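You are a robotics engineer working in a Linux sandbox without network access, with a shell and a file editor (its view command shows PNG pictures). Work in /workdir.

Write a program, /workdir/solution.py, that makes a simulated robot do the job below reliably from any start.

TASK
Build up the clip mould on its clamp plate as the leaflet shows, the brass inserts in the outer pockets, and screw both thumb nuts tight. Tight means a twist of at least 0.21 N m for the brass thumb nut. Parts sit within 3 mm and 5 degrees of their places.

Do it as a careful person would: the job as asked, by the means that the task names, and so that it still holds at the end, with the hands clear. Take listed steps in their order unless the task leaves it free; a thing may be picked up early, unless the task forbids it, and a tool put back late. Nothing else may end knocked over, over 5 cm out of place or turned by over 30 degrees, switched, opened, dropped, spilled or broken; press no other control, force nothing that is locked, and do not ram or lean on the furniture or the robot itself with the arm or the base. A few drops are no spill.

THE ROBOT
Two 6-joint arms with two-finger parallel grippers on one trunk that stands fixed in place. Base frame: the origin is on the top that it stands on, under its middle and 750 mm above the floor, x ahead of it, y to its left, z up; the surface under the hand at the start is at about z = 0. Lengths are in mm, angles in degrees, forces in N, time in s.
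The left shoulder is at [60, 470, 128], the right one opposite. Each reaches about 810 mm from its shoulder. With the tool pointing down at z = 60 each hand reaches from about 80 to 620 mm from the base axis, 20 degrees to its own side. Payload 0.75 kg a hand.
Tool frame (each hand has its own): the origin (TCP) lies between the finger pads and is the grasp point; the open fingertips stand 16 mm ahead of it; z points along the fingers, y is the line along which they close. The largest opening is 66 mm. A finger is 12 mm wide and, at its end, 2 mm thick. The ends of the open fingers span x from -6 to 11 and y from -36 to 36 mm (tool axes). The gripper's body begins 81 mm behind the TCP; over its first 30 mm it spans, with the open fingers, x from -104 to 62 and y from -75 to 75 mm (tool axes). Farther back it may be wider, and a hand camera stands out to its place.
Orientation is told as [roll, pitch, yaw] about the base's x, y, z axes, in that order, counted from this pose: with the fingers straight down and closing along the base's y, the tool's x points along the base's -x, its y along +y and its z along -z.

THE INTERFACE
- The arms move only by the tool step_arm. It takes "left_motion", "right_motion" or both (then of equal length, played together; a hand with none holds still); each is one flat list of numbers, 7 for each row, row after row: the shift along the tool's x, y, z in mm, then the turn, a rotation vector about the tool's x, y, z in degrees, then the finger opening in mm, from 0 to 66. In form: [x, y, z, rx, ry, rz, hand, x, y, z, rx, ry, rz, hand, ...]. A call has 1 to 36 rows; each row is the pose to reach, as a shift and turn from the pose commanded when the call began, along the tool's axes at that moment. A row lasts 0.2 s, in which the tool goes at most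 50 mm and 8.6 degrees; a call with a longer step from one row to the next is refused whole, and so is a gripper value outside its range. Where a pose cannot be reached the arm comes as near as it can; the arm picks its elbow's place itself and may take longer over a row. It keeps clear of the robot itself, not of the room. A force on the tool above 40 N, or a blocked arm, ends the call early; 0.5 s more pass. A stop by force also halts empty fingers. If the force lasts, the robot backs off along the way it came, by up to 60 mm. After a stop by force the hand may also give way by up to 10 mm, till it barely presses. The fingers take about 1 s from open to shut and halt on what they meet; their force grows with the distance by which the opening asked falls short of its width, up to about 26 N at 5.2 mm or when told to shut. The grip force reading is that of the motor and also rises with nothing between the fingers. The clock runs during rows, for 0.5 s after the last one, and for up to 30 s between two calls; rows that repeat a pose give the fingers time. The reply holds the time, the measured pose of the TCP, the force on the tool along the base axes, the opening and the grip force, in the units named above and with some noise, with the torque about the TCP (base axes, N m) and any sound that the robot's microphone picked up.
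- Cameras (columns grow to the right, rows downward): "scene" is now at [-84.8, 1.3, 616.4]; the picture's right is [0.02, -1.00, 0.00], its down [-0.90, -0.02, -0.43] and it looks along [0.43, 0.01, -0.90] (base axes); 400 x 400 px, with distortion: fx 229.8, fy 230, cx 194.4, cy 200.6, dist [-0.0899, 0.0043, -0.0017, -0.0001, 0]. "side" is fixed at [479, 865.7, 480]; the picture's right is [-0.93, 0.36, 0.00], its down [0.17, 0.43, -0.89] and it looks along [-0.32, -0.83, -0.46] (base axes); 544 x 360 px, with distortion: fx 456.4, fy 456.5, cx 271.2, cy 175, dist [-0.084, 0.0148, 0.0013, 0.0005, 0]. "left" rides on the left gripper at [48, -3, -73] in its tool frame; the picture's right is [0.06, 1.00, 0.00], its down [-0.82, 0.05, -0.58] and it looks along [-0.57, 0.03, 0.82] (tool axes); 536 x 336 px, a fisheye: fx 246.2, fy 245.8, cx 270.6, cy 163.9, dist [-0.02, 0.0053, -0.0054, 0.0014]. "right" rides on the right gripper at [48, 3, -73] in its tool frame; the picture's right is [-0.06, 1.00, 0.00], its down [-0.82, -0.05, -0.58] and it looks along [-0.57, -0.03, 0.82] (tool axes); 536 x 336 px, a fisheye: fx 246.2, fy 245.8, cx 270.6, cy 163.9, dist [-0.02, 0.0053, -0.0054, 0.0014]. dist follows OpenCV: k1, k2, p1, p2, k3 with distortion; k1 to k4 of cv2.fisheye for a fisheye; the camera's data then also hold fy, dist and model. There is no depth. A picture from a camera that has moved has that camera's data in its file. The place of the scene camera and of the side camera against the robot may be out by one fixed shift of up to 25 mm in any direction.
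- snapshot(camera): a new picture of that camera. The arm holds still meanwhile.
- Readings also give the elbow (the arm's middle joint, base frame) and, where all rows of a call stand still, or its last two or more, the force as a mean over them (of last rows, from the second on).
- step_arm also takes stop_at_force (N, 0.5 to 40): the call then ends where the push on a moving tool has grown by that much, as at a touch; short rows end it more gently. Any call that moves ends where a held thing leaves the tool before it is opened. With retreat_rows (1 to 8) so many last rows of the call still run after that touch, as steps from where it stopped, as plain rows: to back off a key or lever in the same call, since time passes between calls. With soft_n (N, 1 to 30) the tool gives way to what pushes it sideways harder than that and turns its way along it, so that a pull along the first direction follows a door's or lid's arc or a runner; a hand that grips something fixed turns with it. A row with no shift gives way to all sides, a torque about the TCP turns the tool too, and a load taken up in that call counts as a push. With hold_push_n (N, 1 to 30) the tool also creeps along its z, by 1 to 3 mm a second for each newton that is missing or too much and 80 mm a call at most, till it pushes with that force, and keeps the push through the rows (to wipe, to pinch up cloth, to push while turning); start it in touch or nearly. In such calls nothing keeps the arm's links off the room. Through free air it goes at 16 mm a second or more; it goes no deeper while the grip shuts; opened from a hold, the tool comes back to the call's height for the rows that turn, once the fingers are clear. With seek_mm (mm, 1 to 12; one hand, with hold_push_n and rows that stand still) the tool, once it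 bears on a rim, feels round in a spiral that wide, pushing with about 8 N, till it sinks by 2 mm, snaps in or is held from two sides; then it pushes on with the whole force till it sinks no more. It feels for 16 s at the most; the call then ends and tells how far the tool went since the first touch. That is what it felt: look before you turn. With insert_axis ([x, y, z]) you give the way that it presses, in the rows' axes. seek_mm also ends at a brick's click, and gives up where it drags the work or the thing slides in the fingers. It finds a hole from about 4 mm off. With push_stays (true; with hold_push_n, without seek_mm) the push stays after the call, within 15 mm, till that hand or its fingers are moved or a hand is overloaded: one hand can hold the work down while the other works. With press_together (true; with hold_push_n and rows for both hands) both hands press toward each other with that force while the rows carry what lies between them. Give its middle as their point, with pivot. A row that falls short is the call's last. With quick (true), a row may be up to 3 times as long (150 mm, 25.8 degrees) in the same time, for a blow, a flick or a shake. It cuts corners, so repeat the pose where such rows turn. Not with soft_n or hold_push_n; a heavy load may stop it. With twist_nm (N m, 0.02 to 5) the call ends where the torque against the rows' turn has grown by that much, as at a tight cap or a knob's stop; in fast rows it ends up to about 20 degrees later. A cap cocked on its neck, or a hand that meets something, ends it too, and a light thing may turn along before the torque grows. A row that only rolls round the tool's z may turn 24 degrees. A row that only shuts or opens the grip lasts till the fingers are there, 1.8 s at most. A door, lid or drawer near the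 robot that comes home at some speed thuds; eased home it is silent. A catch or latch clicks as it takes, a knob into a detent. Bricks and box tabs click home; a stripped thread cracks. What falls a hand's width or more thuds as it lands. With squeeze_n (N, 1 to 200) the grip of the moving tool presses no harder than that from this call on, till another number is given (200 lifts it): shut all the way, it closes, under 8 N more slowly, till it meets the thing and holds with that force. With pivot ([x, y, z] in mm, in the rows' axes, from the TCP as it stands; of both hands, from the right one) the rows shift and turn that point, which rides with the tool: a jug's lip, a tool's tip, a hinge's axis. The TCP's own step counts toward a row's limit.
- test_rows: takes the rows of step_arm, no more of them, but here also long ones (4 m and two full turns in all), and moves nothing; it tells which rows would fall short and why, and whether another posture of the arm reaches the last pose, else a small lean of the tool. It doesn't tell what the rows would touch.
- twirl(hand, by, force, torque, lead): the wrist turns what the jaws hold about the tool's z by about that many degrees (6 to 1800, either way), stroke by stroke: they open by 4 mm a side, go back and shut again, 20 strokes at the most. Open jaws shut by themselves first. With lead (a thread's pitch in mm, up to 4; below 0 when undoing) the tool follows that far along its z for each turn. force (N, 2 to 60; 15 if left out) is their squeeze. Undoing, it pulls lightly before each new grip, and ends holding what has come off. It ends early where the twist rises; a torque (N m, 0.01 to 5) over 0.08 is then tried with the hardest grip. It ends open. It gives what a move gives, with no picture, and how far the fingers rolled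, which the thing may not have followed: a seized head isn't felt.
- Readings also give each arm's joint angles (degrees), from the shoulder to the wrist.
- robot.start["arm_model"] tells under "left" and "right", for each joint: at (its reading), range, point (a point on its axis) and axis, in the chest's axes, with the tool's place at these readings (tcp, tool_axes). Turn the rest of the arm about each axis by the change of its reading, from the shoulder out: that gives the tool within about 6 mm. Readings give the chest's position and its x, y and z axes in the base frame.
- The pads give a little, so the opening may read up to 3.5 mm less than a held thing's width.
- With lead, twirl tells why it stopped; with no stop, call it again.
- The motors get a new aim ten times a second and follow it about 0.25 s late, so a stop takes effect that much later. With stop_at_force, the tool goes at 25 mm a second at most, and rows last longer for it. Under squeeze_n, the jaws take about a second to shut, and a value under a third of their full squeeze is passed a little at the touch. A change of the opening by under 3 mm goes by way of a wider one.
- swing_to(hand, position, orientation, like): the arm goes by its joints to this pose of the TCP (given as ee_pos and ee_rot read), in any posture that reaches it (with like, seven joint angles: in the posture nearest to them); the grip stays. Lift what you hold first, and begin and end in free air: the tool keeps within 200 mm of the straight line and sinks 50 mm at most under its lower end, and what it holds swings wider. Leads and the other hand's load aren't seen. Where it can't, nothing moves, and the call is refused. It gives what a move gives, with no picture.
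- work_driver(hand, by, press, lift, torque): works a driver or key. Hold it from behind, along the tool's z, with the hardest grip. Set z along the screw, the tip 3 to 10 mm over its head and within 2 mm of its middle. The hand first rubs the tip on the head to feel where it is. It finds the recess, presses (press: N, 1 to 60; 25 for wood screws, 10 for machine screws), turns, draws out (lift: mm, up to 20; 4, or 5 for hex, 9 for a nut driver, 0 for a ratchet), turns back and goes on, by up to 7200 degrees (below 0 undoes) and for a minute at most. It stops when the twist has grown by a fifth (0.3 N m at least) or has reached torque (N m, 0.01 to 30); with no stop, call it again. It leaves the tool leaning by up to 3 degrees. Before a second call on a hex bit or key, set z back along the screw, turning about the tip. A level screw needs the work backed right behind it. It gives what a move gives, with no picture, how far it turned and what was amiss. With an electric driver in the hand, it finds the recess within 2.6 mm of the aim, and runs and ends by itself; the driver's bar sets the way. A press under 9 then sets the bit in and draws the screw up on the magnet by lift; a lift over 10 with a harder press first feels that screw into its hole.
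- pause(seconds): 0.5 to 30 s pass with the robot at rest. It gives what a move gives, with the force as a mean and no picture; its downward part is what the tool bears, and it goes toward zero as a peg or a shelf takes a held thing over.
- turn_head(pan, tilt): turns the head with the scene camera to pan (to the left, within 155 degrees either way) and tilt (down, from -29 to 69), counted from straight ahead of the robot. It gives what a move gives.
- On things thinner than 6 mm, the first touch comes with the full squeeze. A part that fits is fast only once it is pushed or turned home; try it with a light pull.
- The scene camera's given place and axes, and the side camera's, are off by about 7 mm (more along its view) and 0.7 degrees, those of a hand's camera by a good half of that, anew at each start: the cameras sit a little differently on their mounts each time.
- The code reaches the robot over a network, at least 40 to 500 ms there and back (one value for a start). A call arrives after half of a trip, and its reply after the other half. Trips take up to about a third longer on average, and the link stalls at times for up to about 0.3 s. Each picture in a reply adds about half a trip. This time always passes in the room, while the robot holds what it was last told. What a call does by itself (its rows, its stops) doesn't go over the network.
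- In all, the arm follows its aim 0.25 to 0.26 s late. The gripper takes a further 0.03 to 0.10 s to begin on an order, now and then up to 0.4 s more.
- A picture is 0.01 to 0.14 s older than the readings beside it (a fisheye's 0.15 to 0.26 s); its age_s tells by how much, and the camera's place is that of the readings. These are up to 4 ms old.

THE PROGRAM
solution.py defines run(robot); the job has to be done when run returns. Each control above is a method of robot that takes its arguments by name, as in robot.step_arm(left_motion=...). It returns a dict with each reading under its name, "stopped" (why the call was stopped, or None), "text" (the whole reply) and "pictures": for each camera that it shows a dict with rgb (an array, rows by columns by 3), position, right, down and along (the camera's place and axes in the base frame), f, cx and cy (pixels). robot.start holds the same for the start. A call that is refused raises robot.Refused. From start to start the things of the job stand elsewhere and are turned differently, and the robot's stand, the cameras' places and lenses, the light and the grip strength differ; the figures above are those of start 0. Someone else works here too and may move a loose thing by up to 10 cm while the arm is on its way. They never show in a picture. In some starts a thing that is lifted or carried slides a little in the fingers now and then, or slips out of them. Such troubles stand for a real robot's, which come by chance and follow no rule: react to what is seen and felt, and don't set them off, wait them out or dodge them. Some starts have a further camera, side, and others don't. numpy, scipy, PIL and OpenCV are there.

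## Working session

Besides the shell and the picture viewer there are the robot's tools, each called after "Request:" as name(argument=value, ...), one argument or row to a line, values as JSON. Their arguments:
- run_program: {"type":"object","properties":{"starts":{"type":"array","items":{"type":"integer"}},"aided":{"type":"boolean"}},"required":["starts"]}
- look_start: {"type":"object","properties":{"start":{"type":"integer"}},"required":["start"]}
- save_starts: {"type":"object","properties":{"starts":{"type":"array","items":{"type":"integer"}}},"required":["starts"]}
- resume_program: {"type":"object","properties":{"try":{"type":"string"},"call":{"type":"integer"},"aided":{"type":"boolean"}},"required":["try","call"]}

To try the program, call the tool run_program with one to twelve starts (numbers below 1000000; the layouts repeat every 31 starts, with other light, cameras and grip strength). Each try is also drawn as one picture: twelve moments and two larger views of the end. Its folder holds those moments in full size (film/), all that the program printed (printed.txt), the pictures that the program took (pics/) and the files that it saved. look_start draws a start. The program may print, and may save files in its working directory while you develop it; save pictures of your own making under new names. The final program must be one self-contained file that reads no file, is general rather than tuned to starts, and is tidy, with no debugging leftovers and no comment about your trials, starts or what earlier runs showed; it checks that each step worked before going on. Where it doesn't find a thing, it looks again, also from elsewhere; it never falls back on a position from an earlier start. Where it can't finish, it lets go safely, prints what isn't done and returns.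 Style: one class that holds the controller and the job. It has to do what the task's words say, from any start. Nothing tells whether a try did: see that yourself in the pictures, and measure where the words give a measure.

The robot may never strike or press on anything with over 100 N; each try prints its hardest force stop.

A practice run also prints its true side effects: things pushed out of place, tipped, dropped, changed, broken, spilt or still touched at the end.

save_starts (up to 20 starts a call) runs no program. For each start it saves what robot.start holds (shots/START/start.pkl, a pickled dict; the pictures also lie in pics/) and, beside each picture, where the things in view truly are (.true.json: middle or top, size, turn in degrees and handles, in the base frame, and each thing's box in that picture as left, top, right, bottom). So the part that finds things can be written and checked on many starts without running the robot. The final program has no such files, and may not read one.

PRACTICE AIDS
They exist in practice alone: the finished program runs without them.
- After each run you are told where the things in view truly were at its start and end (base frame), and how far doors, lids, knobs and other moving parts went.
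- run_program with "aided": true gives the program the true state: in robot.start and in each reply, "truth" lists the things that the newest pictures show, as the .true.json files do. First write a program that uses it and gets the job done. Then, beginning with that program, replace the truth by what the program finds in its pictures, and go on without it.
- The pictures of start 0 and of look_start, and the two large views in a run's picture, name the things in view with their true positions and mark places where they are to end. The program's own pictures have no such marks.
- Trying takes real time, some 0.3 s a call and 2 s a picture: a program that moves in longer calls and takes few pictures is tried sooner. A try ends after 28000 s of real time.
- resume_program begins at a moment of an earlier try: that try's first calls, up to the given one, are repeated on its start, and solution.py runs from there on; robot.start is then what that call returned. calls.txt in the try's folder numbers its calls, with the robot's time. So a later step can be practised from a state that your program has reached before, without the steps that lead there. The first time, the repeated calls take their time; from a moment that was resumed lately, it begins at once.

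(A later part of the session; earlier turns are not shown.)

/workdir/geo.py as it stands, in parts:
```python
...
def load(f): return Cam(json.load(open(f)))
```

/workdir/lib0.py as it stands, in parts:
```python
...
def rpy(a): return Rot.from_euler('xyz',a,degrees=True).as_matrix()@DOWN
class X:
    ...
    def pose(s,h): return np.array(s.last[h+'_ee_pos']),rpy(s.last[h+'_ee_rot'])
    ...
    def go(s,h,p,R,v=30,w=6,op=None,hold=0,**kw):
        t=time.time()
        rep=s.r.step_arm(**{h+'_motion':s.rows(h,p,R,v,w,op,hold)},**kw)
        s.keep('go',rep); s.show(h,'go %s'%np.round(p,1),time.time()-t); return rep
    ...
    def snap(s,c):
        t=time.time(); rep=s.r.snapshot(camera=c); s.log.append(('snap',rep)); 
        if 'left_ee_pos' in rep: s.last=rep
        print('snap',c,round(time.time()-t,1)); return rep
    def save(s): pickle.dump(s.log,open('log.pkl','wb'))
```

```bash
cd /workdir; ls -R runs/004_start0 | head -80; cut -c1-400 runs/004_start0/printed.txt | head -40; cat runs/004_start0/calls.txt | cut -c1-200 | head; ls
```

```text
runs/004_start0:
calls.txt
film
film.png
log.pkl
pics
printed.txt
solution.py

runs/004_start0/film:
00_0s.png
01_5s.png
02_5s.png
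03_12s.png
04_12s.png
05_17s.png
06_17s.png
07_22s.png
08_22s.png
09_26s.png
10_26s.png
11_26s.png

runs/004_start0/pics:
000_left.json
000_left.png
000_right.json
000_right.png
000_scene.json
000_scene.png
000_side.json
000_side.png
004_right.json
004_right.png
006_right.json
006_right.png
008_right.json
008_right.png
010_right.json
010_right.png
012_right.json
012_right.png
015_right.json
015_right.png
017_right.json
017_right.png
019_right.json
019_right.png
022_right.json
022_right.png
024_right.json
024_right.png
026_right.json
026_right.png
029_right.json
029_right.png
031_right.json
031_right.png
032_scene.json
032_scene.png
[{'name': 'blue spacer block', 'centre': [246.0, 312.0, 17.0], 'size': [26.0, 56.0, 34.0], 'yaw': 83.0, 'tilt': 0, 'foot_top_z': [0.0, 34.0]}, {'name': 'yellow return spring', 'centre': [374.0, 81.0, 12.0], 'size': [14.0, 14.0, 23.0], 'yaw': 87.0, 'tilt': 0, 'foot_top_z': [0.0, 23.0]}, {'name': 'thick black washer', 'centre': [442.0, -217.0, 16.0], 'size': [26.0, 26.0, 5.0], 'yaw': -94.0, 'tilt': 
2.4 left go [250 350 260] -> [251.0, 346.9, 259.1] [-0.2, -0.2, 0.1] F[5.4, -3.1, 4.1] op 65.9 g 0.2 st None pics [] 1.7s
clock: 2.4
left_ee_pos: [251.0, 346.9, 259.1]
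left_ee_rot: [-0.2, -0.2, 0.1]
left_force: [5.4, -3.1, 4.1]
left_ft_torque: [-0.12, -0.26, 0.0]
left_opening: 65.9
left_grip_force: 0.2
left_joint angles: [32.7, -24.8, 0.0, 108.4, 0.1, 96.2, 32.7]
left_elbow: [0.0, 509.1, 425.0]
right_ee_pos: [316.7, -158.6, 261.7]
right_ee_rot: [-0.5, 0.5, 0.1]
right_force: [3.0, 3.3, 3.0]
right_ft_torque: [-0.14, 0.15, 0.03]
right_opening: 65.9
right_grip_force: 0.1
right_joint angles: [50.5, 9.8, 0.0, 71.0, 0.1, 99.9, 50.3]
right_elbow: [130.0, -385.2, 413.8]
left joints allow a turn about the tool's z of: [200.0, -140.0]
chest position: [0.0, -0.1, 128.0]
chest axes: [[1.0, 0.0, 0.0], [0.0, 1.0, 0.0], [0.0, 0.0, 1.0]]
head pan, tilt: [1.0, 64.7]
5.2 right go [ 566.8 -223.   251.2] -> [564.0, -224.3, 252.9] [0.5, -39.5, -0.3] F[-9.6, -5.9, -3.8] op 65.9 g 0.0 st None pics [] 1.9s
snap right 1.5
7.0 right go [ 566.8 -118.   251.2] -> [567.6, -116.8, 251.9] [-0.4, -40.3, 0.3] F[-12.3, -12.5, -6.5] op 65.9 g 0.2 st None pics [] 1.1s
snap right 1.0
8.2 right go [566.8 -13.  251.2] -> [568.2, -87.3, 251.7] [-0.1, -40.4, -0.1] F[-4.4, -5.1, -0.9] op 65.9 g 0.0 st None pics [] 0.9s
snap right 1.0
9.1 right go [566.8  92.  251.2] -> [567.2, -85.8, 251.3] [-0.2, -40.3, -0.1] F[-3.8, -3.6, -0.3] op 65.9 g 0.1 st None pics [] 0.6s
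snap right 1.0
10.0 right go [531.1  92.  174.7] -> [566.0, -82.5, 248.5] [-0.2, -40.4, 0.0] F[-1.5, -3.1, 0.8] op 65.9 g 0.1 st None pics [] 0.8s
snap right 0.9
11.9 right go [531.1 -13.  174.7] -> [531.2, -13.4, 176.7] [-0.1, -39.9, 0.2] F[-2.6, -2.0, 2.0] op 65.9 g 0.0 st None pics [] 1.5s
snap right 1.3
13.8 right go [ 531.1 -118.   174.7] -> [532.4, -114.2, 151.7] [-1.6, -38.7, 1.3] F[10.5, 11.1, 1.6] op 65.9 g 0.0 st None pics [] 1.8s
snap right 1.0
15.7 right go [ 531.1 -223.   174.7] -> [531.8, -222.5, 175.5] [0.9, -40.0, -0.7] F[8.7, 7.5, 1.9] op 65.9 g 0.1 st None pics [] 1.1s
snap right 1.1
17.4 right go [ 499.6 -223.   107.2] -> [500.6, -224.4, 113.8] [0.7, -40.4, -1.0] F[6.3, 4.8, 0.2] op 65.9 g 0.1 st None pics [] 1.0s
1 2.4 s step_arm
2 5.2 s step_arm
3 5.2 s snapshot
4 7.0 s step_arm
5 7.1 s snapshot
6 8.2 s step_arm
7 8.3 s snapshot
8 9.1 s step_arm
9 9.2 s snapshot
10 10.0 s step_arm
geo.py
lib0.py
pics
runs
shots
solution.py
start0
stats.py
stats2.py
up.py
v
```

View /workdir/runs/004_start0/film.png

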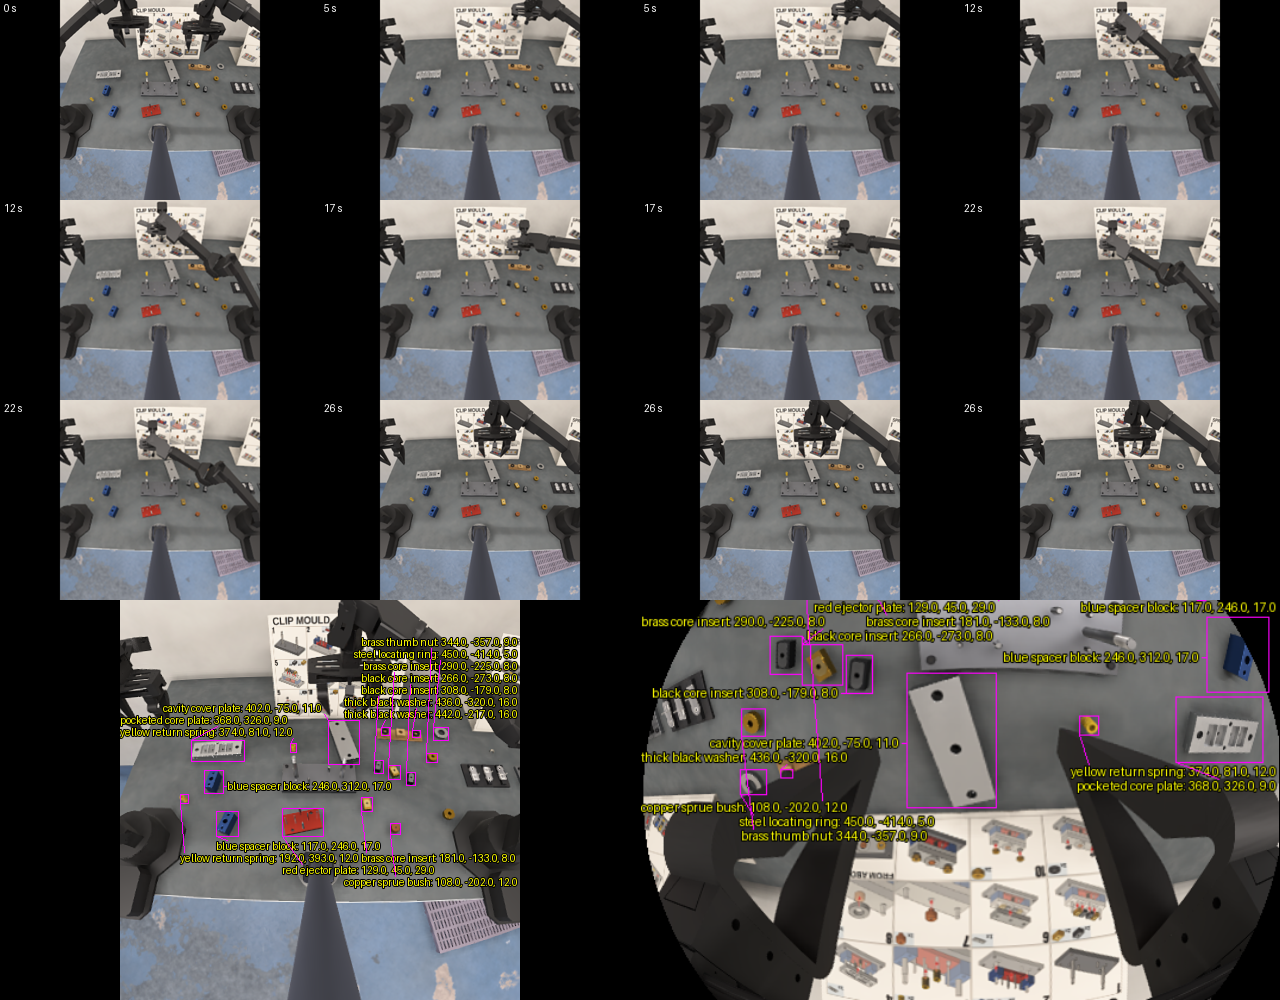

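```bash
cd /workdir; python3 -c "
import cv2,numpy as np
def g(n): return cv2.resize(cv2.imread(f'runs/004_start0/pics/{n:03d}_right.png')[::-1,::-1][60:336,90:446],None,fx=2.5,fy=2.5,interpolation=cv2.INTER_CUBIC)
cv2.imwrite('v/a.png',np.vstack([np.hstack([g(8),g(4)]),np.hstack([g(15),g(19)])]))
cv2.imwrite('v/b.png',np.vstack([np.hstack([g(17),g(22)]),np.hstack([g(29),g(26)])]))
"
```

```text
(no output)
```

View /workdir/v/a.png

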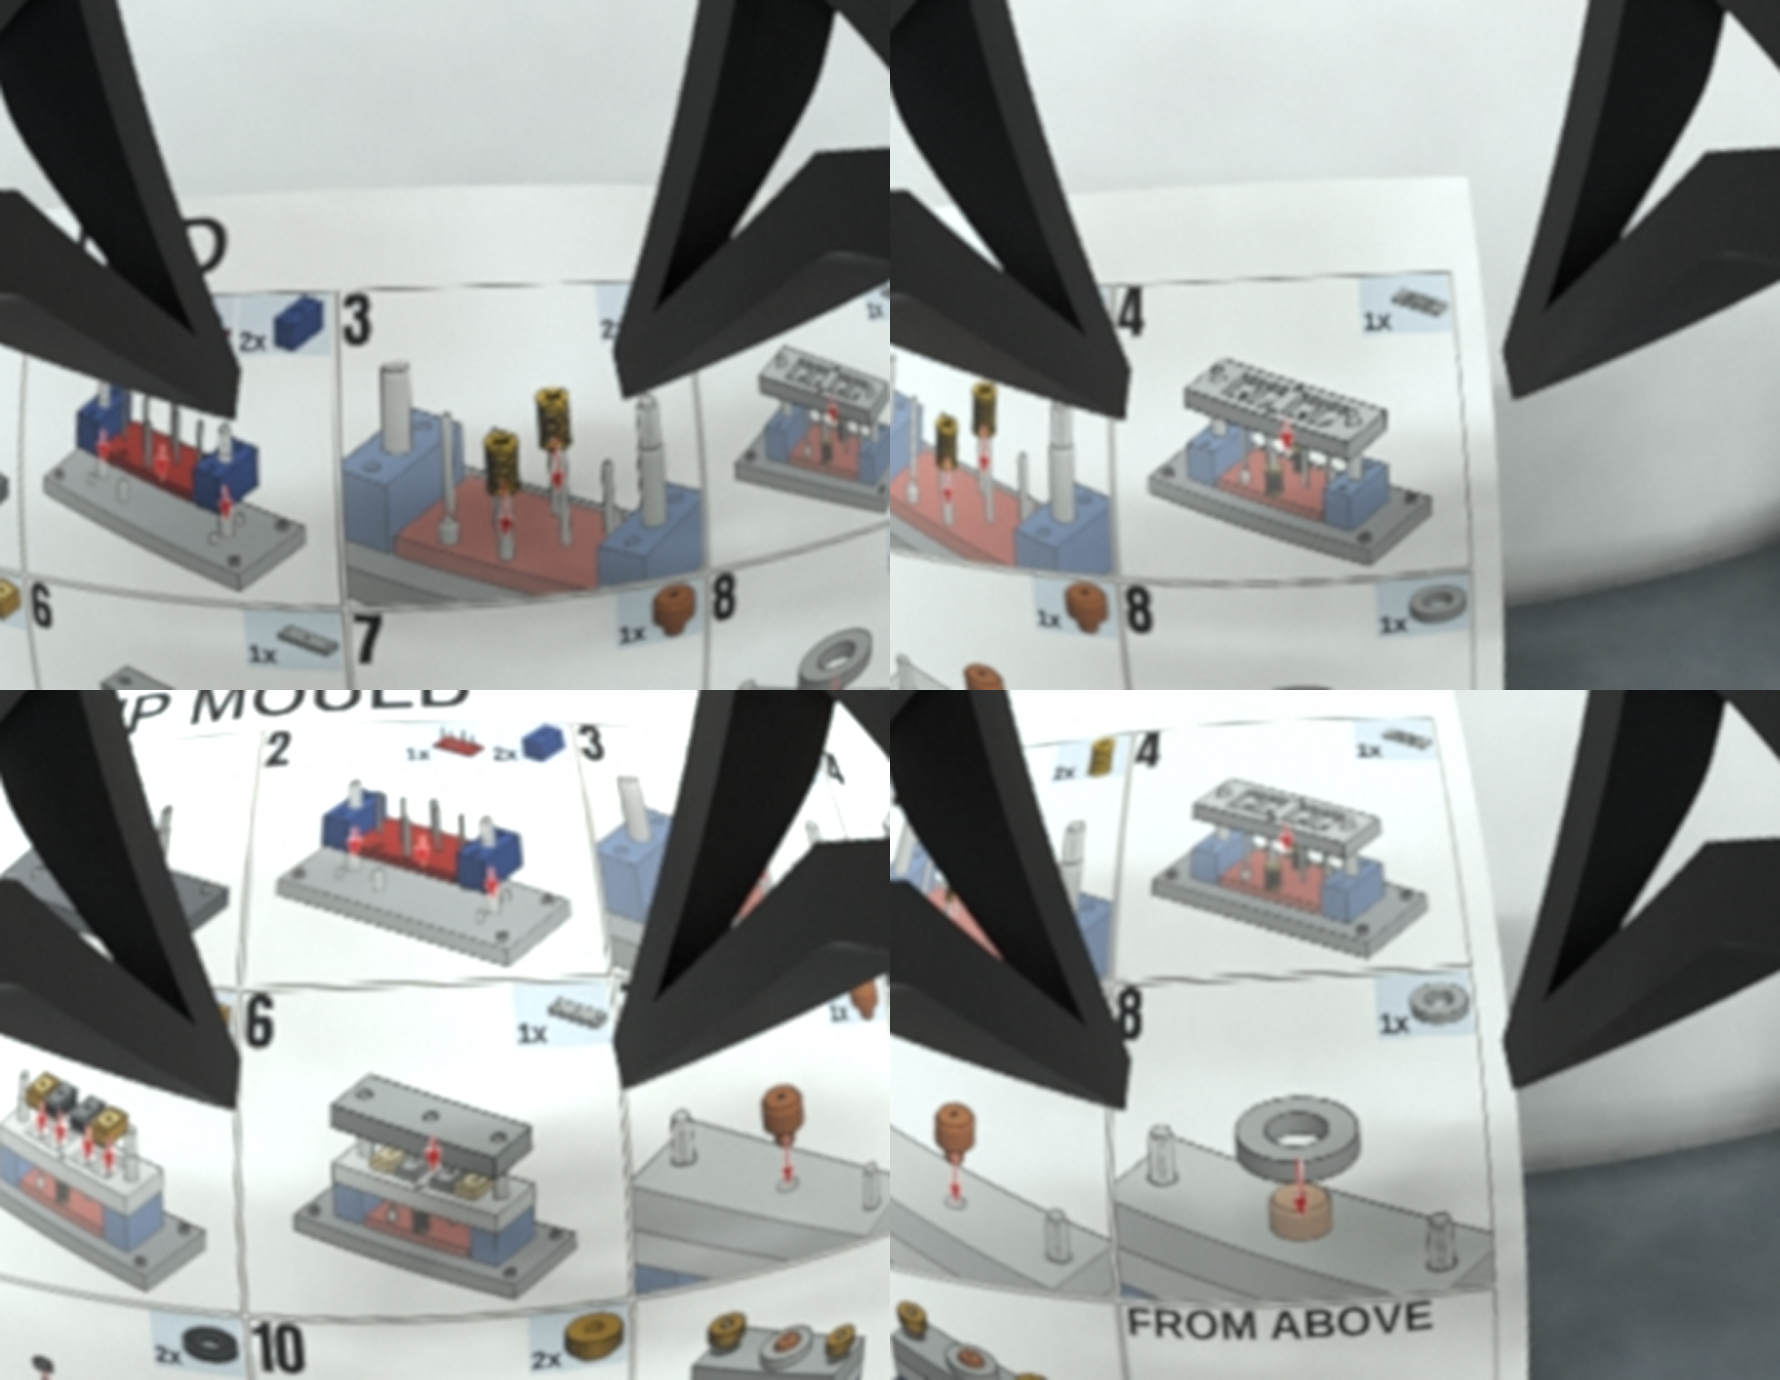

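View /workdir/v/b.png

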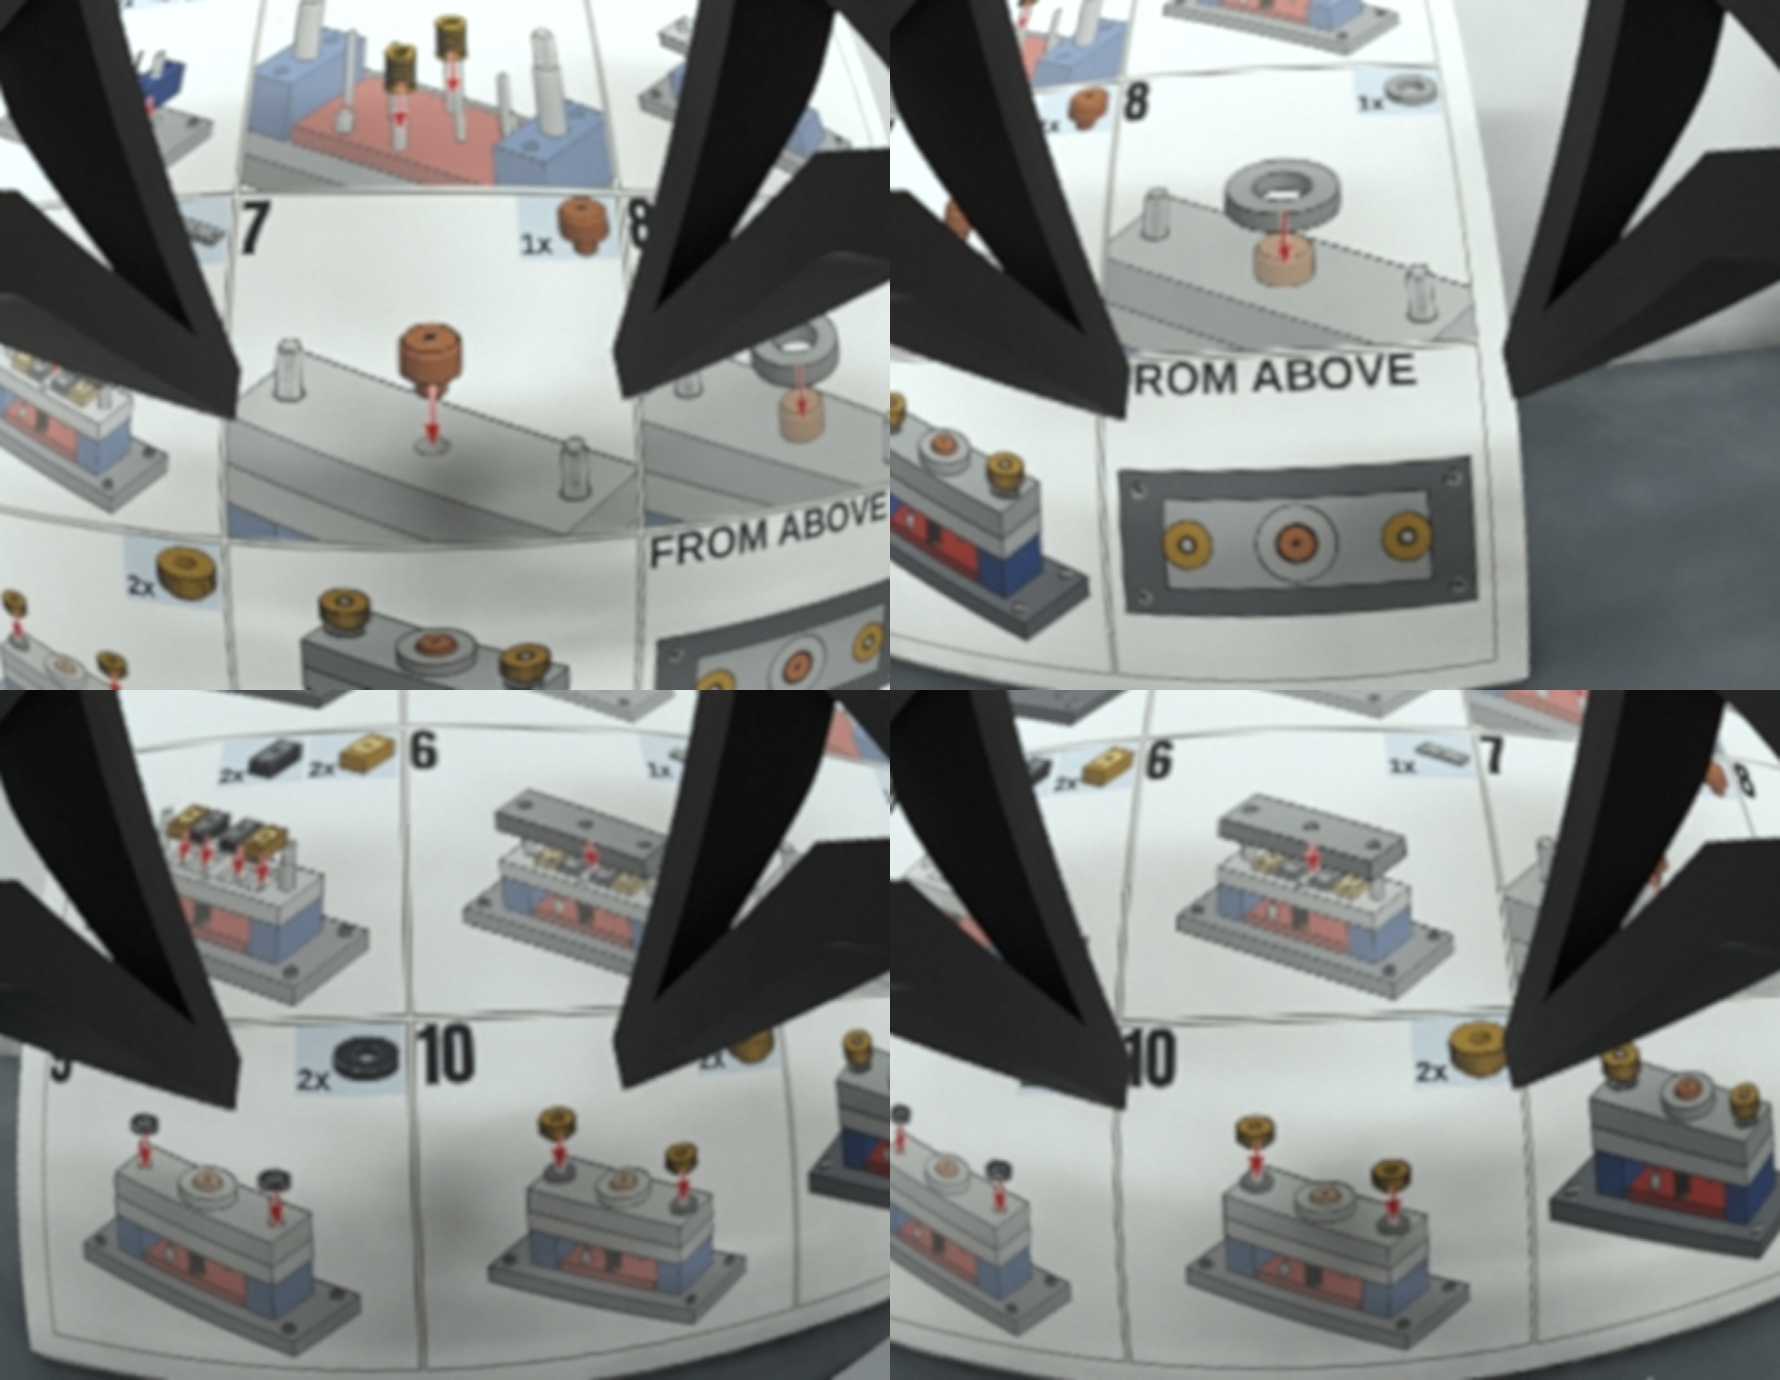

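```bash
cd /workdir; python3 - <<'E'
import pickle
L=pickle.load(open('runs/004_start0/log.pkl','rb'))
for t,r in L[5:8]: print(t,r['text'][:300].replace('\n',' | '),'...',r['text'][-300:].replace('\n',' | '),list(r.keys()))
E
cat lib0.py > solution.py; cat >> solution.py <<'E'
def run(robot):
    x=X(robot)
    def view(h,c,z,yaw,pitch=0,back=0):
        R=Rot.from_euler('z',yaw,degrees=True).as_matrix()@rpy([0,pitch,0])
        p=np.array([c[0],c[1],c[2]])-R[:,2]*z+R[:,0]*back
        x.go(h,p,R,v=45,w=8,hold=1); x.go(h,p,R,hold=1); x.snap(h)
    x.go('right',[300,-300,260],rpy([0,0,0]))
    for yaw,z,pi in ((0,170,0),(-45,160,0),(-90,160,0),(-90,150,-30),(-140,160,0),(-180,160,0)):
        view('left',(280,-5,10),z,yaw,pi)
    for yaw,z,pi in ((-150,90,0),(-77,90,0),(-77,80,-35),(-10,85,0)):
        view('left',(129,45,10),z,yaw,pi)
    for yaw,z,pi in ((-10,45,0),(-70,45,0),(-70,50,-40)):
        view('left',(246,312,34),z,yaw,pi)
    for yaw,z,pi in ((-40,35,0),(-40,45,-40)):
        view('left',(374,81,23),z,yaw,pi)
    x.go('left',[368,326,120],rpy([0,0,-86]),v=45,w=8)
    for yaw,z,pi in ((-86,70,0),(-86,40,15),(4,50,0),(4,50,20),(4,60,-35),(60,60,0)):
        view('left',(368,326,18),z,yaw,pi)
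    x.go('left',[300,350,260],rpy([0,0,0]),v=45,w=8)
    for c,L in (((290,-225,16),((0,35,0),(70,35,0),(70,45,-40))),((266,-273,16),((30,35,0),)),((344,-357,17),((30,35,0),(30,45,-45))),((450,-414,10),((30,45,0),(30,50,-45))),
                ((442,-217,18),((20,35,0),(20,45,-45),(86,50,0))),((402,-75,22),((14,80,0),(60,70,0),(104,70,0),(60,70,-40))),((108,-202,24),((60,35,0),(120,45,-45)))):
        p,R=x.pose('right'); x.go('right',[p[0],p[1],max(p[2],110)],R)
        x.go('right',[c[0],c[1],120],rpy([0,0,L[0][0]]),v=45,w=8)
        for yaw,z,pi in L: view('right',c,z,yaw,pi)
    x.go('right',[200,-200,200],rpy([0,0,45]),v=45,w=8)
    for yaw,z,pi in ((45,160,0),(90,160,0),(140,160,0)):
        view('right',(280,-5,10),z,yaw,pi)
    for op in (50,30,15,0):
        p,R=x.pose('right'); x.go('right',p,R,op=op,hold=5); x.snap('right')
    x.save()
E
```

```text
snap taken ... taken ['stopped', 'text', 'taken', 'truth', 'pictures']
go clock: 8.2 | left_ee_pos: [249.8, 348.7, 258.3] | left_ee_rot: [-0.1, 0.0, 0.2] | left_force: [3.8, -3.5, 0.7] | left_ft_torque: [-0.07, -0.18, -0.01] | left_opening: 65.9 | left_grip_force: 0.1 | left_joint angles: [32.5, -25.0, 0.0, 108.7, 0.1, 96.3, 32.6] | left_elbow: [-0.9, 509.1, 425.0] | right_ee_pos: [568.2,  ... ach, approached as far as the arm can: row 2 (row 2: the arm is stretched; short by 22.0 mm and 0.0 degrees) | right joints allow a turn about the tool's z of: [130.0, -210.0] | chest position: [0.0, -0.1, 128.0] | chest axes: [[1.0, 0.0, 0.0], [0.0, 1.0, 0.0], [0.0, 0.0, 1.0]] | head pan, tilt: [1.0, 64.7] ['stopped', 'text', 'clock', 'left_ee_pos', 'left_ee_rot', 'left_force', 'left_ft_torque', 'left_opening', 'left_grip_force', 'left_joint angles', 'left_elbow', 'right_ee_pos', 'right_ee_rot', 'right_force', 'right_ft_torque',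 'right_opening', 'right_grip_force', 'right_joint angles', 'right_elbow', 'right hand out of reach, approached as far as the arm can', "right joints allow a turn about the tool's z of", 'chest position', 'chest axes', 'head pan, tilt', 'truth', 'pictures']
snap taken ... taken ['stopped', 'text', 'taken', 'truth', 'pictures']
```

Request:
run_program(
  starts=[0],
  aided=true,
)

```text
start 0: the program ran to its end; ended at 162 s after 149 calls; force stops 0; side effects: none; picture: runs/005_start0/film.png
truly, at the start (base frame, mm): blue spacer block middle [246.0, 312.0, 17.0], turned 83.0 degrees; yellow return spring middle [374.0, 81.0, 12.0], turned 87.0 degrees; thick black washer middle [442.0, -217.0, 16.0], turned -94.0 degrees; blue spacer block middle [117.0, 246.0, 17.0], turned 73.0 degrees; yellow return spring middle [192.0, 393.0, 12.0], turned -96.0 degrees; thick black washer middle [436.0, -320.0, 16.0], turned -94.0 degrees; red ejector plate middle [129.0, 45.0, 29.0], turned 103.0 degrees; pocketed core plate middle [368.0, 326.0, 9.0], turned -86.0 degrees; brass core insert middle [181.0, -133.0, 8.0], turned -84.0 degrees; black core insert middle [308.0, -179.0, 8.0], turned -106.0 degrees; black core insert middle [266.0, -273.0, 8.0], turned -105.0 degrees; brass core insert middle [290.0, -225.0, 8.0], turned -70.0 degrees; cavity cover plate middle [402.0, -75.0, 11.0], turned -166.0 degrees; copper sprue bush middle [108.0, -202.0, 12.0], turned -5.0 degrees; steel locating ring middle [450.0, -414.0, 5.0], turned 18.0 degrees; brass thumb nut middle [344.0, -357.0, 9.0], turned -36.0 degrees
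truly, at the end (base frame, mm): blue spacer block middle [246.0, 312.0, 17.0], turned 83.0 degrees; yellow return spring middle [374.0, 81.0, 12.0], turned 87.0 degrees; thick black washer middle [442.0, -217.0, 16.0], turned -94.0 degrees; blue spacer block middle [117.0, 246.0, 17.0], turned 73.0 degrees; yellow return spring middle [192.0, 393.0, 12.0], turned -96.0 degrees; thick black washer middle [436.0, -320.0, 16.0], turned -94.0 degrees; red ejector plate middle [129.0, 45.0, 29.0], turned 103.0 degrees; pocketed core plate middle [368.0, 326.0, 9.0], turned -86.0 degrees; brass core insert middle [181.0, -133.0, 8.0], turned -84.0 degrees; black core insert middle [308.0, -179.0, 8.0], turned -106.0 degrees; black core insert middle [266.0, -273.0, 8.0], turned -105.0 degrees; brass core insert middle [290.0, -225.0, 8.0], turned -70.0 degrees; cavity cover plate middle [402.0, -75.0, 11.0], turned -166.0 degrees; copper sprue bush middle [108.0, -202.0, 12.0], turned -5.0 degrees; steel locating ring middle [450.0, -414.0, 5.0], turned 18.0 degrees; brass thumb nut middle [344.0, -357.0, 9.0], turned -36.0 degrees
right go [ 379.5 -114.    75.6] -> [379.4, -113.3, 75.9] [0.0, -40.2, 60.2] F[5.8, 6.1, -3.6] op 65.9 g 0.0 st None pics [] 1.4s
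snap right 1.2
133.7 right go [ 379.4 -113.3  110. ] -> [377.7, -116.7, 105.0] [0.1, -39.8, 59.8] F[0.5, -0.9, -4.3] op 65.9 g 0.1 st None pics [] 0.8s
135.7 right go [ 108 -202  120] -> [112.2, -198.6, 122.5] [-1.2, -1.7, 60.1] F[2.1, 7.2, 0.2] op 65.9 g 0.1 st None pics [] 1.5s
136.9 right go [ 108. -202.   59.] -> [105.7, -202.2, 67.4] [0.2, -0.9, 60.0] F[-0.6, 0.7, 4.2] op 65.9 g 0.1 st None pics [] 0.8s
137.9 right go [ 108. -202.   59.] -> [108.6, -201.6, 58.6] [0.2, -0.1, 60.1] F[-0.2, 1.2, 4.1] op 65.9 g 0.0 st None pics [] 0.8s
snap right 1.4
140.8 right go [ 123.9 -229.6   55.8] -> [123.8, -228.6, 55.2] [-0.6, -44.7, 120.2] F[-0.2, 0.9, 1.6] op 65.9 g 0.0 st None pics [] 2.3s
141.8 right go [ 123.9 -229.6   55.8] -> [122.6, -230.6, 55.3] [0.4, -45.0, 119.7] F[-3.1, -0.8, 2.2] op 65.9 g 0.1 st None pics [] 1.5s
snap right 1.8
144.7 right go [ 200 -200  200] -> [200.2, -202.4, 195.9] [0.2, 0.6, 45.2] F[-2.1, -6.0, -2.8] op 65.9 g 0.1 st None pics [] 2.4s
146.4 right go [280.  -5. 170.] -> [283.5, -4.4, 171.4] [0.0, 0.3, 44.7] F[-6.2, -13.2, -4.9] op 65.9 g 0.0 st None pics [] 1.5s
147.4 right go [280.  -5. 170.] -> [280.8, -2.9, 166.9] [0.0, 0.4, 45.0] F[3.4, 6.7, 3.9] op 65.9 g 0.1 st None pics [] 0.8s
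snap right 1.4
149.5 right go [280.  -5. 170.] -> [279.1, -4.8, 156.4] [0.3, 1.3, 89.9] F[6.6, 13.1, 3.5] op 65.9 g 0.1 st None pics [] 1.5s
150.5 right go [280.  -5. 170.] -> [278.9, -4.9, 162.5] [0.2, 0.9, 90.2] F[0.6, -0.2, -5.5] op 65.9 g 0.1 st None pics [] 1.4s
snap right 1.2
152.9 right go [280.  -5. 170.] -> [279.5, -5.0, 174.3] [-0.3, -0.5, 140.2] F[5.5, 10.0, 1.3] op 65.9 g 0.1 st None pics [] 2.1s
153.9 right go [280.  -5. 170.] -> [281.0, -5.7, 174.8] [-0.5, 0.0, 139.8] F[3.9, 8.4, 1.6] op 65.9 g 0.0 st None pics [] 0.8s
snap right 1.5
156.0 right go [281.   -5.7 174.8] -> [280.8, -5.9, 175.3] [-0.4, 0.0, 139.8] F[0.2, -1.5, -3.2] op 50.0 g 0.1 st None pics [] 1.5s
snap right 1.3
158.1 right go [280.8  -5.9 175.3] -> [280.9, -5.9, 175.8] [-0.5, 0.0, 139.8] F[-0.7, -0.8, -2.4] op 30.0 g 0.2 st None pics [] 1.5s
snap right 1.9
160.2 right go [280.9  -5.9 175.8] -> [281.0, -5.8, 176.4] [-0.6, 0.0, 139.8] F[1.3, 1.1, -2.2] op 15.1 g 0.0 st None pics [] 1.5s
snap right 1.5
162.3 right go [281.   -5.8 176.4] -> [280.9, -5.8, 176.7] [-0.6, 0.0, 139.8] F[1.9, 3.9, 0.2] op 0.0 g 20.5 st None pics [] 1.5s
snap right 1.4
```

```bash
cd /workdir; cat > mont.py <<'E'
import sys,cv2,numpy as np,glob
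def mont(files,dst,s=1.0,cols=3,box=None,labels=None):
    ims=[]
    for i,f in enumerate(files):
        im=cv2.imread(f) if isinstance(f,str) else f
        if box: im=im[box[1]:box[3],box[0]:box[2]]
        im=cv2.resize(im,None,fx=s,fy=s,interpolation=cv2.INTER_CUBIC if s>=1 else cv2.INTER_AREA)
        l=labels[i] if labels else (f.split('/')[-1][:-4] if isinstance(f,str) else str(i))
        cv2.putText(im,l,(4,14),0,0.5,(0,255,255),1); ims.append(im)
    H=max(i.shape[0] for i in ims);W=max(i.shape[1] for i in ims)
    ims=[np.pad(i,((0,H-i.shape[0]),(0,W-i.shape[1]),(0,0))) for i in ims]
    while len(ims)%cols: ims.append(np.zeros_like(ims[0]))
    cv2.imwrite(dst,np.vstack([np.hstack(ims[i:i+cols]) for i in range(0,len(ims),cols)]))
E
python3 -c "
from mont import *
F=sorted(glob.glob('runs/005_start0/pics/*_left.png'))[1:]
print(len(F),[f[-12:-9] for f in F])
mont(F[:6],'v/a.png',1.7,2,(0,0,536,260)); mont(F[6:12],'v/b.png',2.2,2,(70,0,466,220))
"
```

```text
21 ['004', '008', '011', '015', '018', '022', '025', '029', '032', '036', '039', '043', '046', '050', '053', '058', '061', '065', '068', '072', '075']
```

View /workdir/v/a.png

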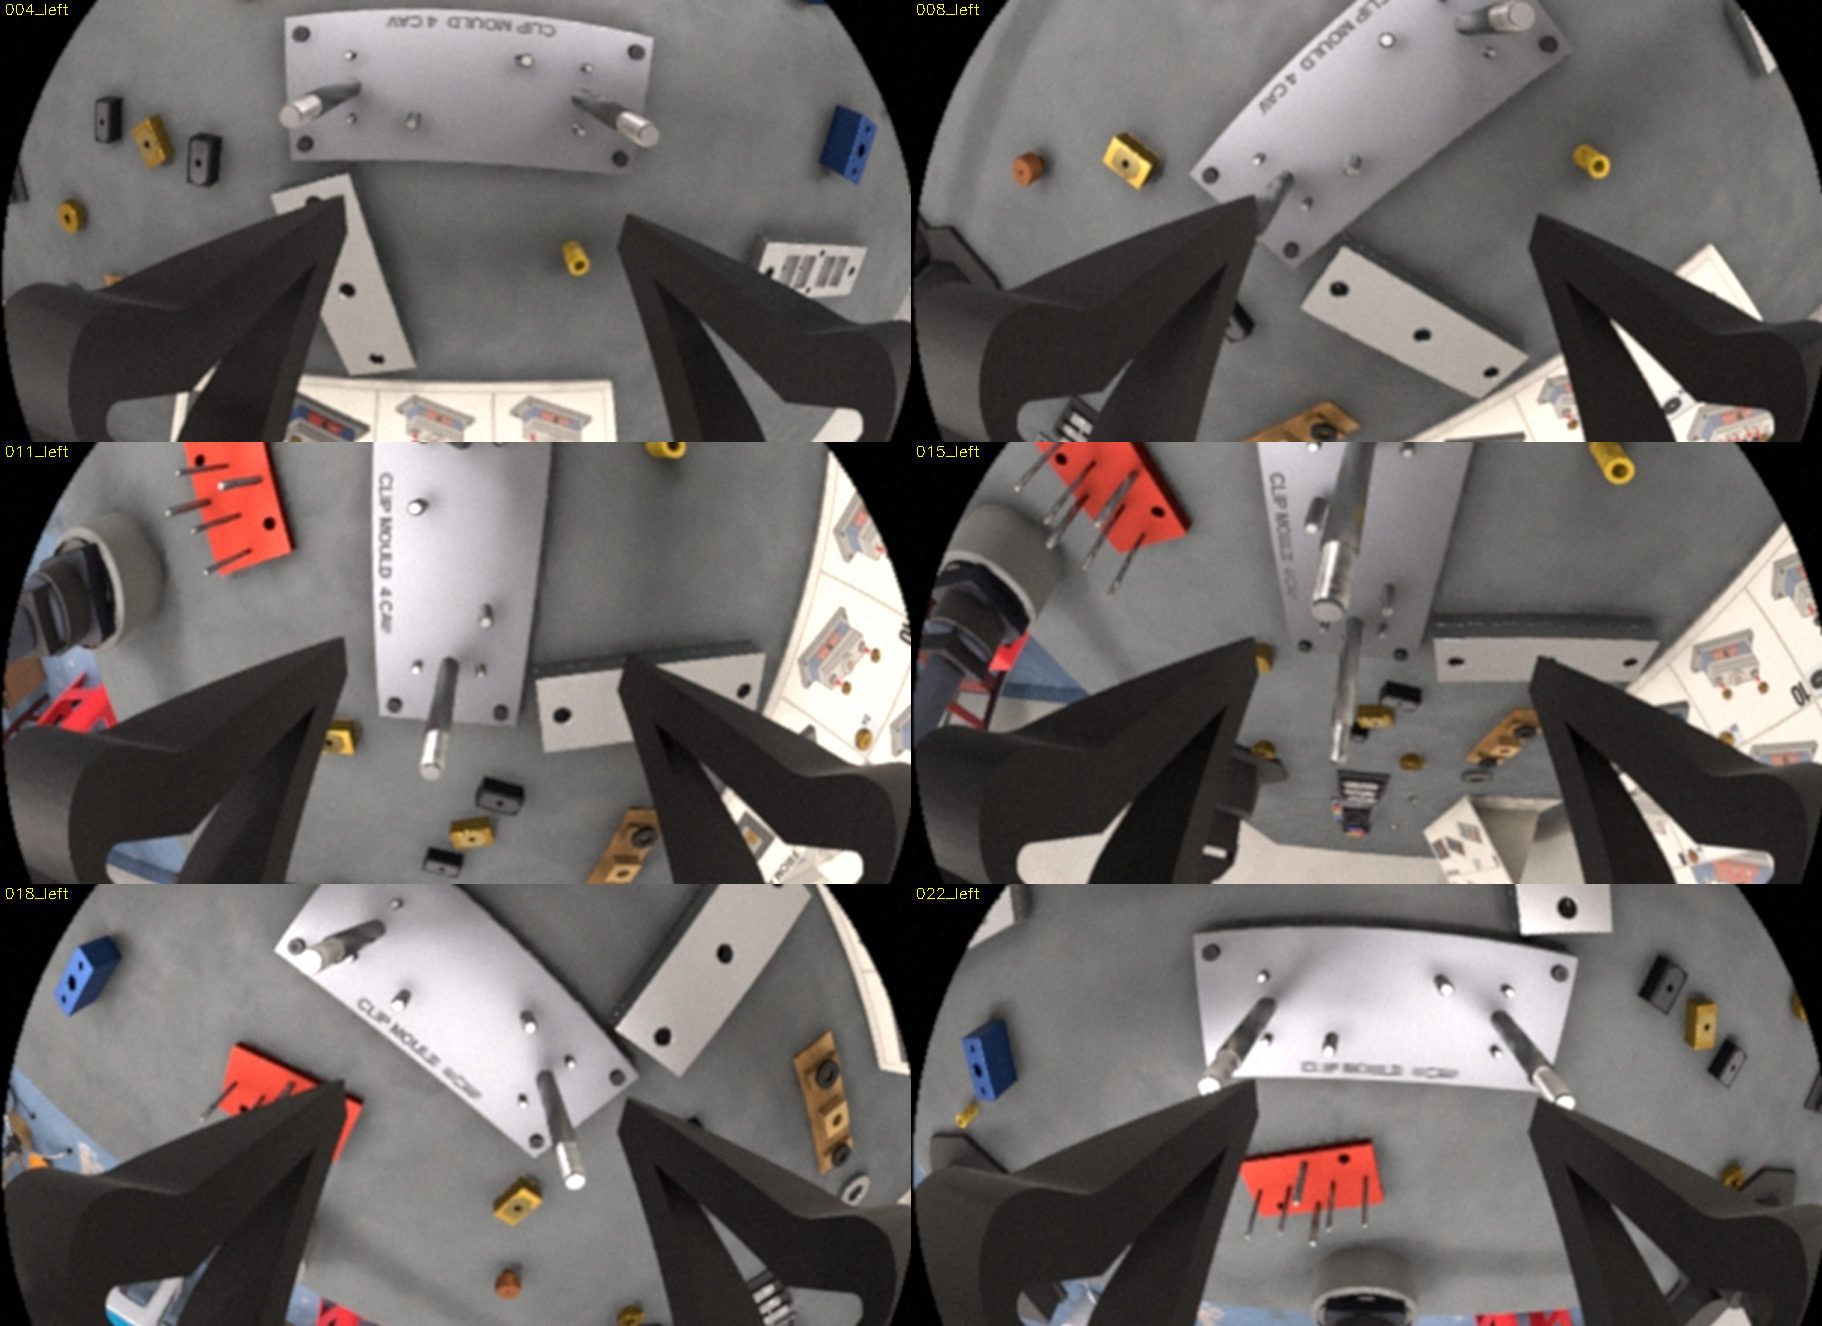

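View /workdir/v/b.png

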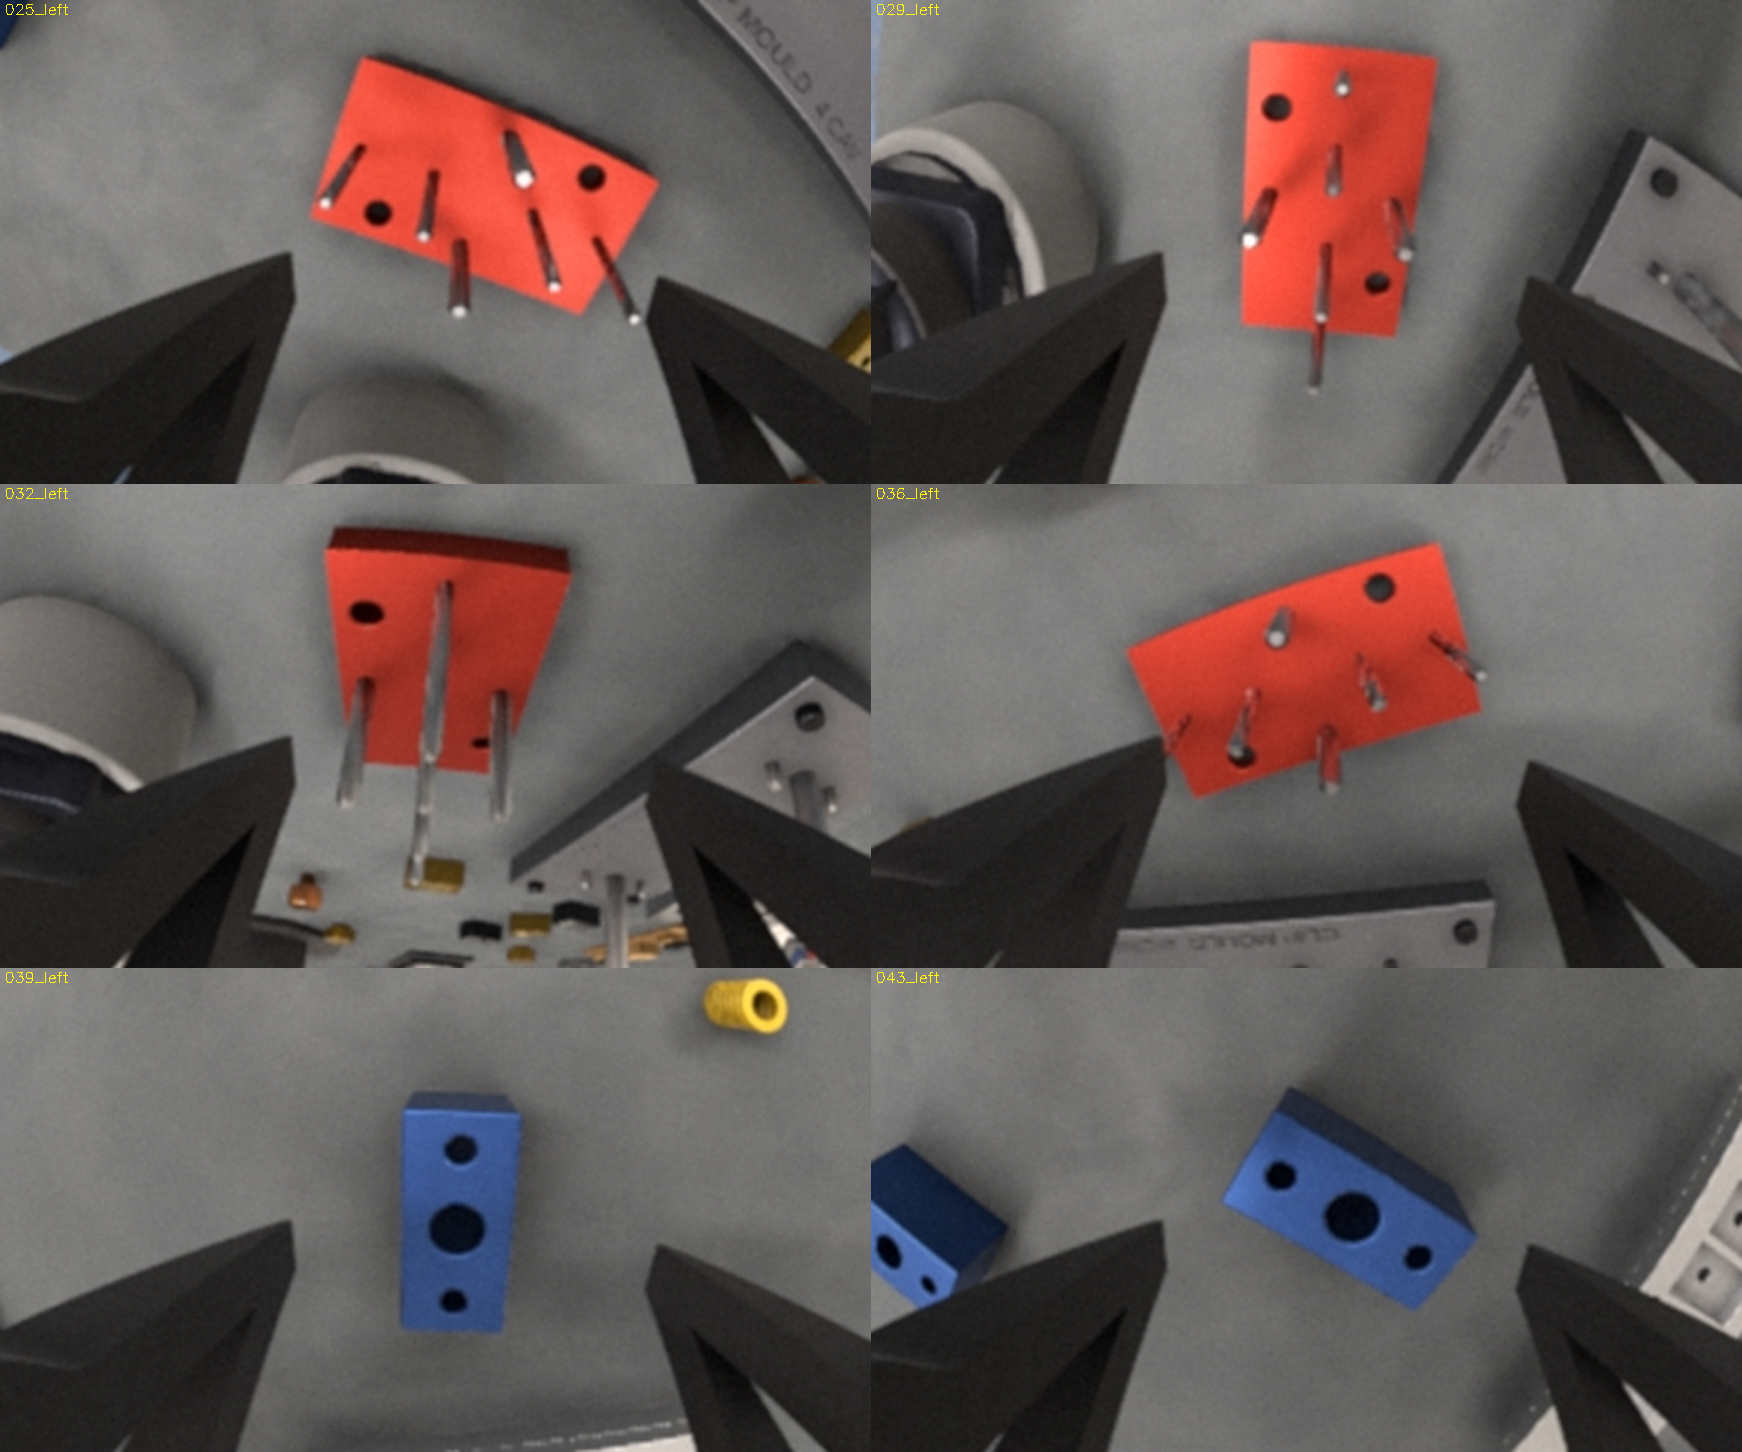

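```bash
cd /workdir; python3 -c "
from mont import *
F=sorted(glob.glob('runs/005_start0/pics/*_left.png'))[1:]
mont(F[12:21],'v/a.png',2.0,3,(120,0,420,220))
F=sorted(glob.glob('runs/005_start0/pics/*_right.png'))[1:]
print(len(F),[f[-13:-10] for f in F])
mont(F[:11]+F[15:17]+F[11:14],'v/b.png',2.3,4,(180,20,370,190))
"
```

```text
24 ['082', '086', '089', '095', '101', '105', '111', '114', '120', '124', '127', '133', '137', '140', '144', '149', '153', '157', '161', '164', '166', '169', '171', '173']
```

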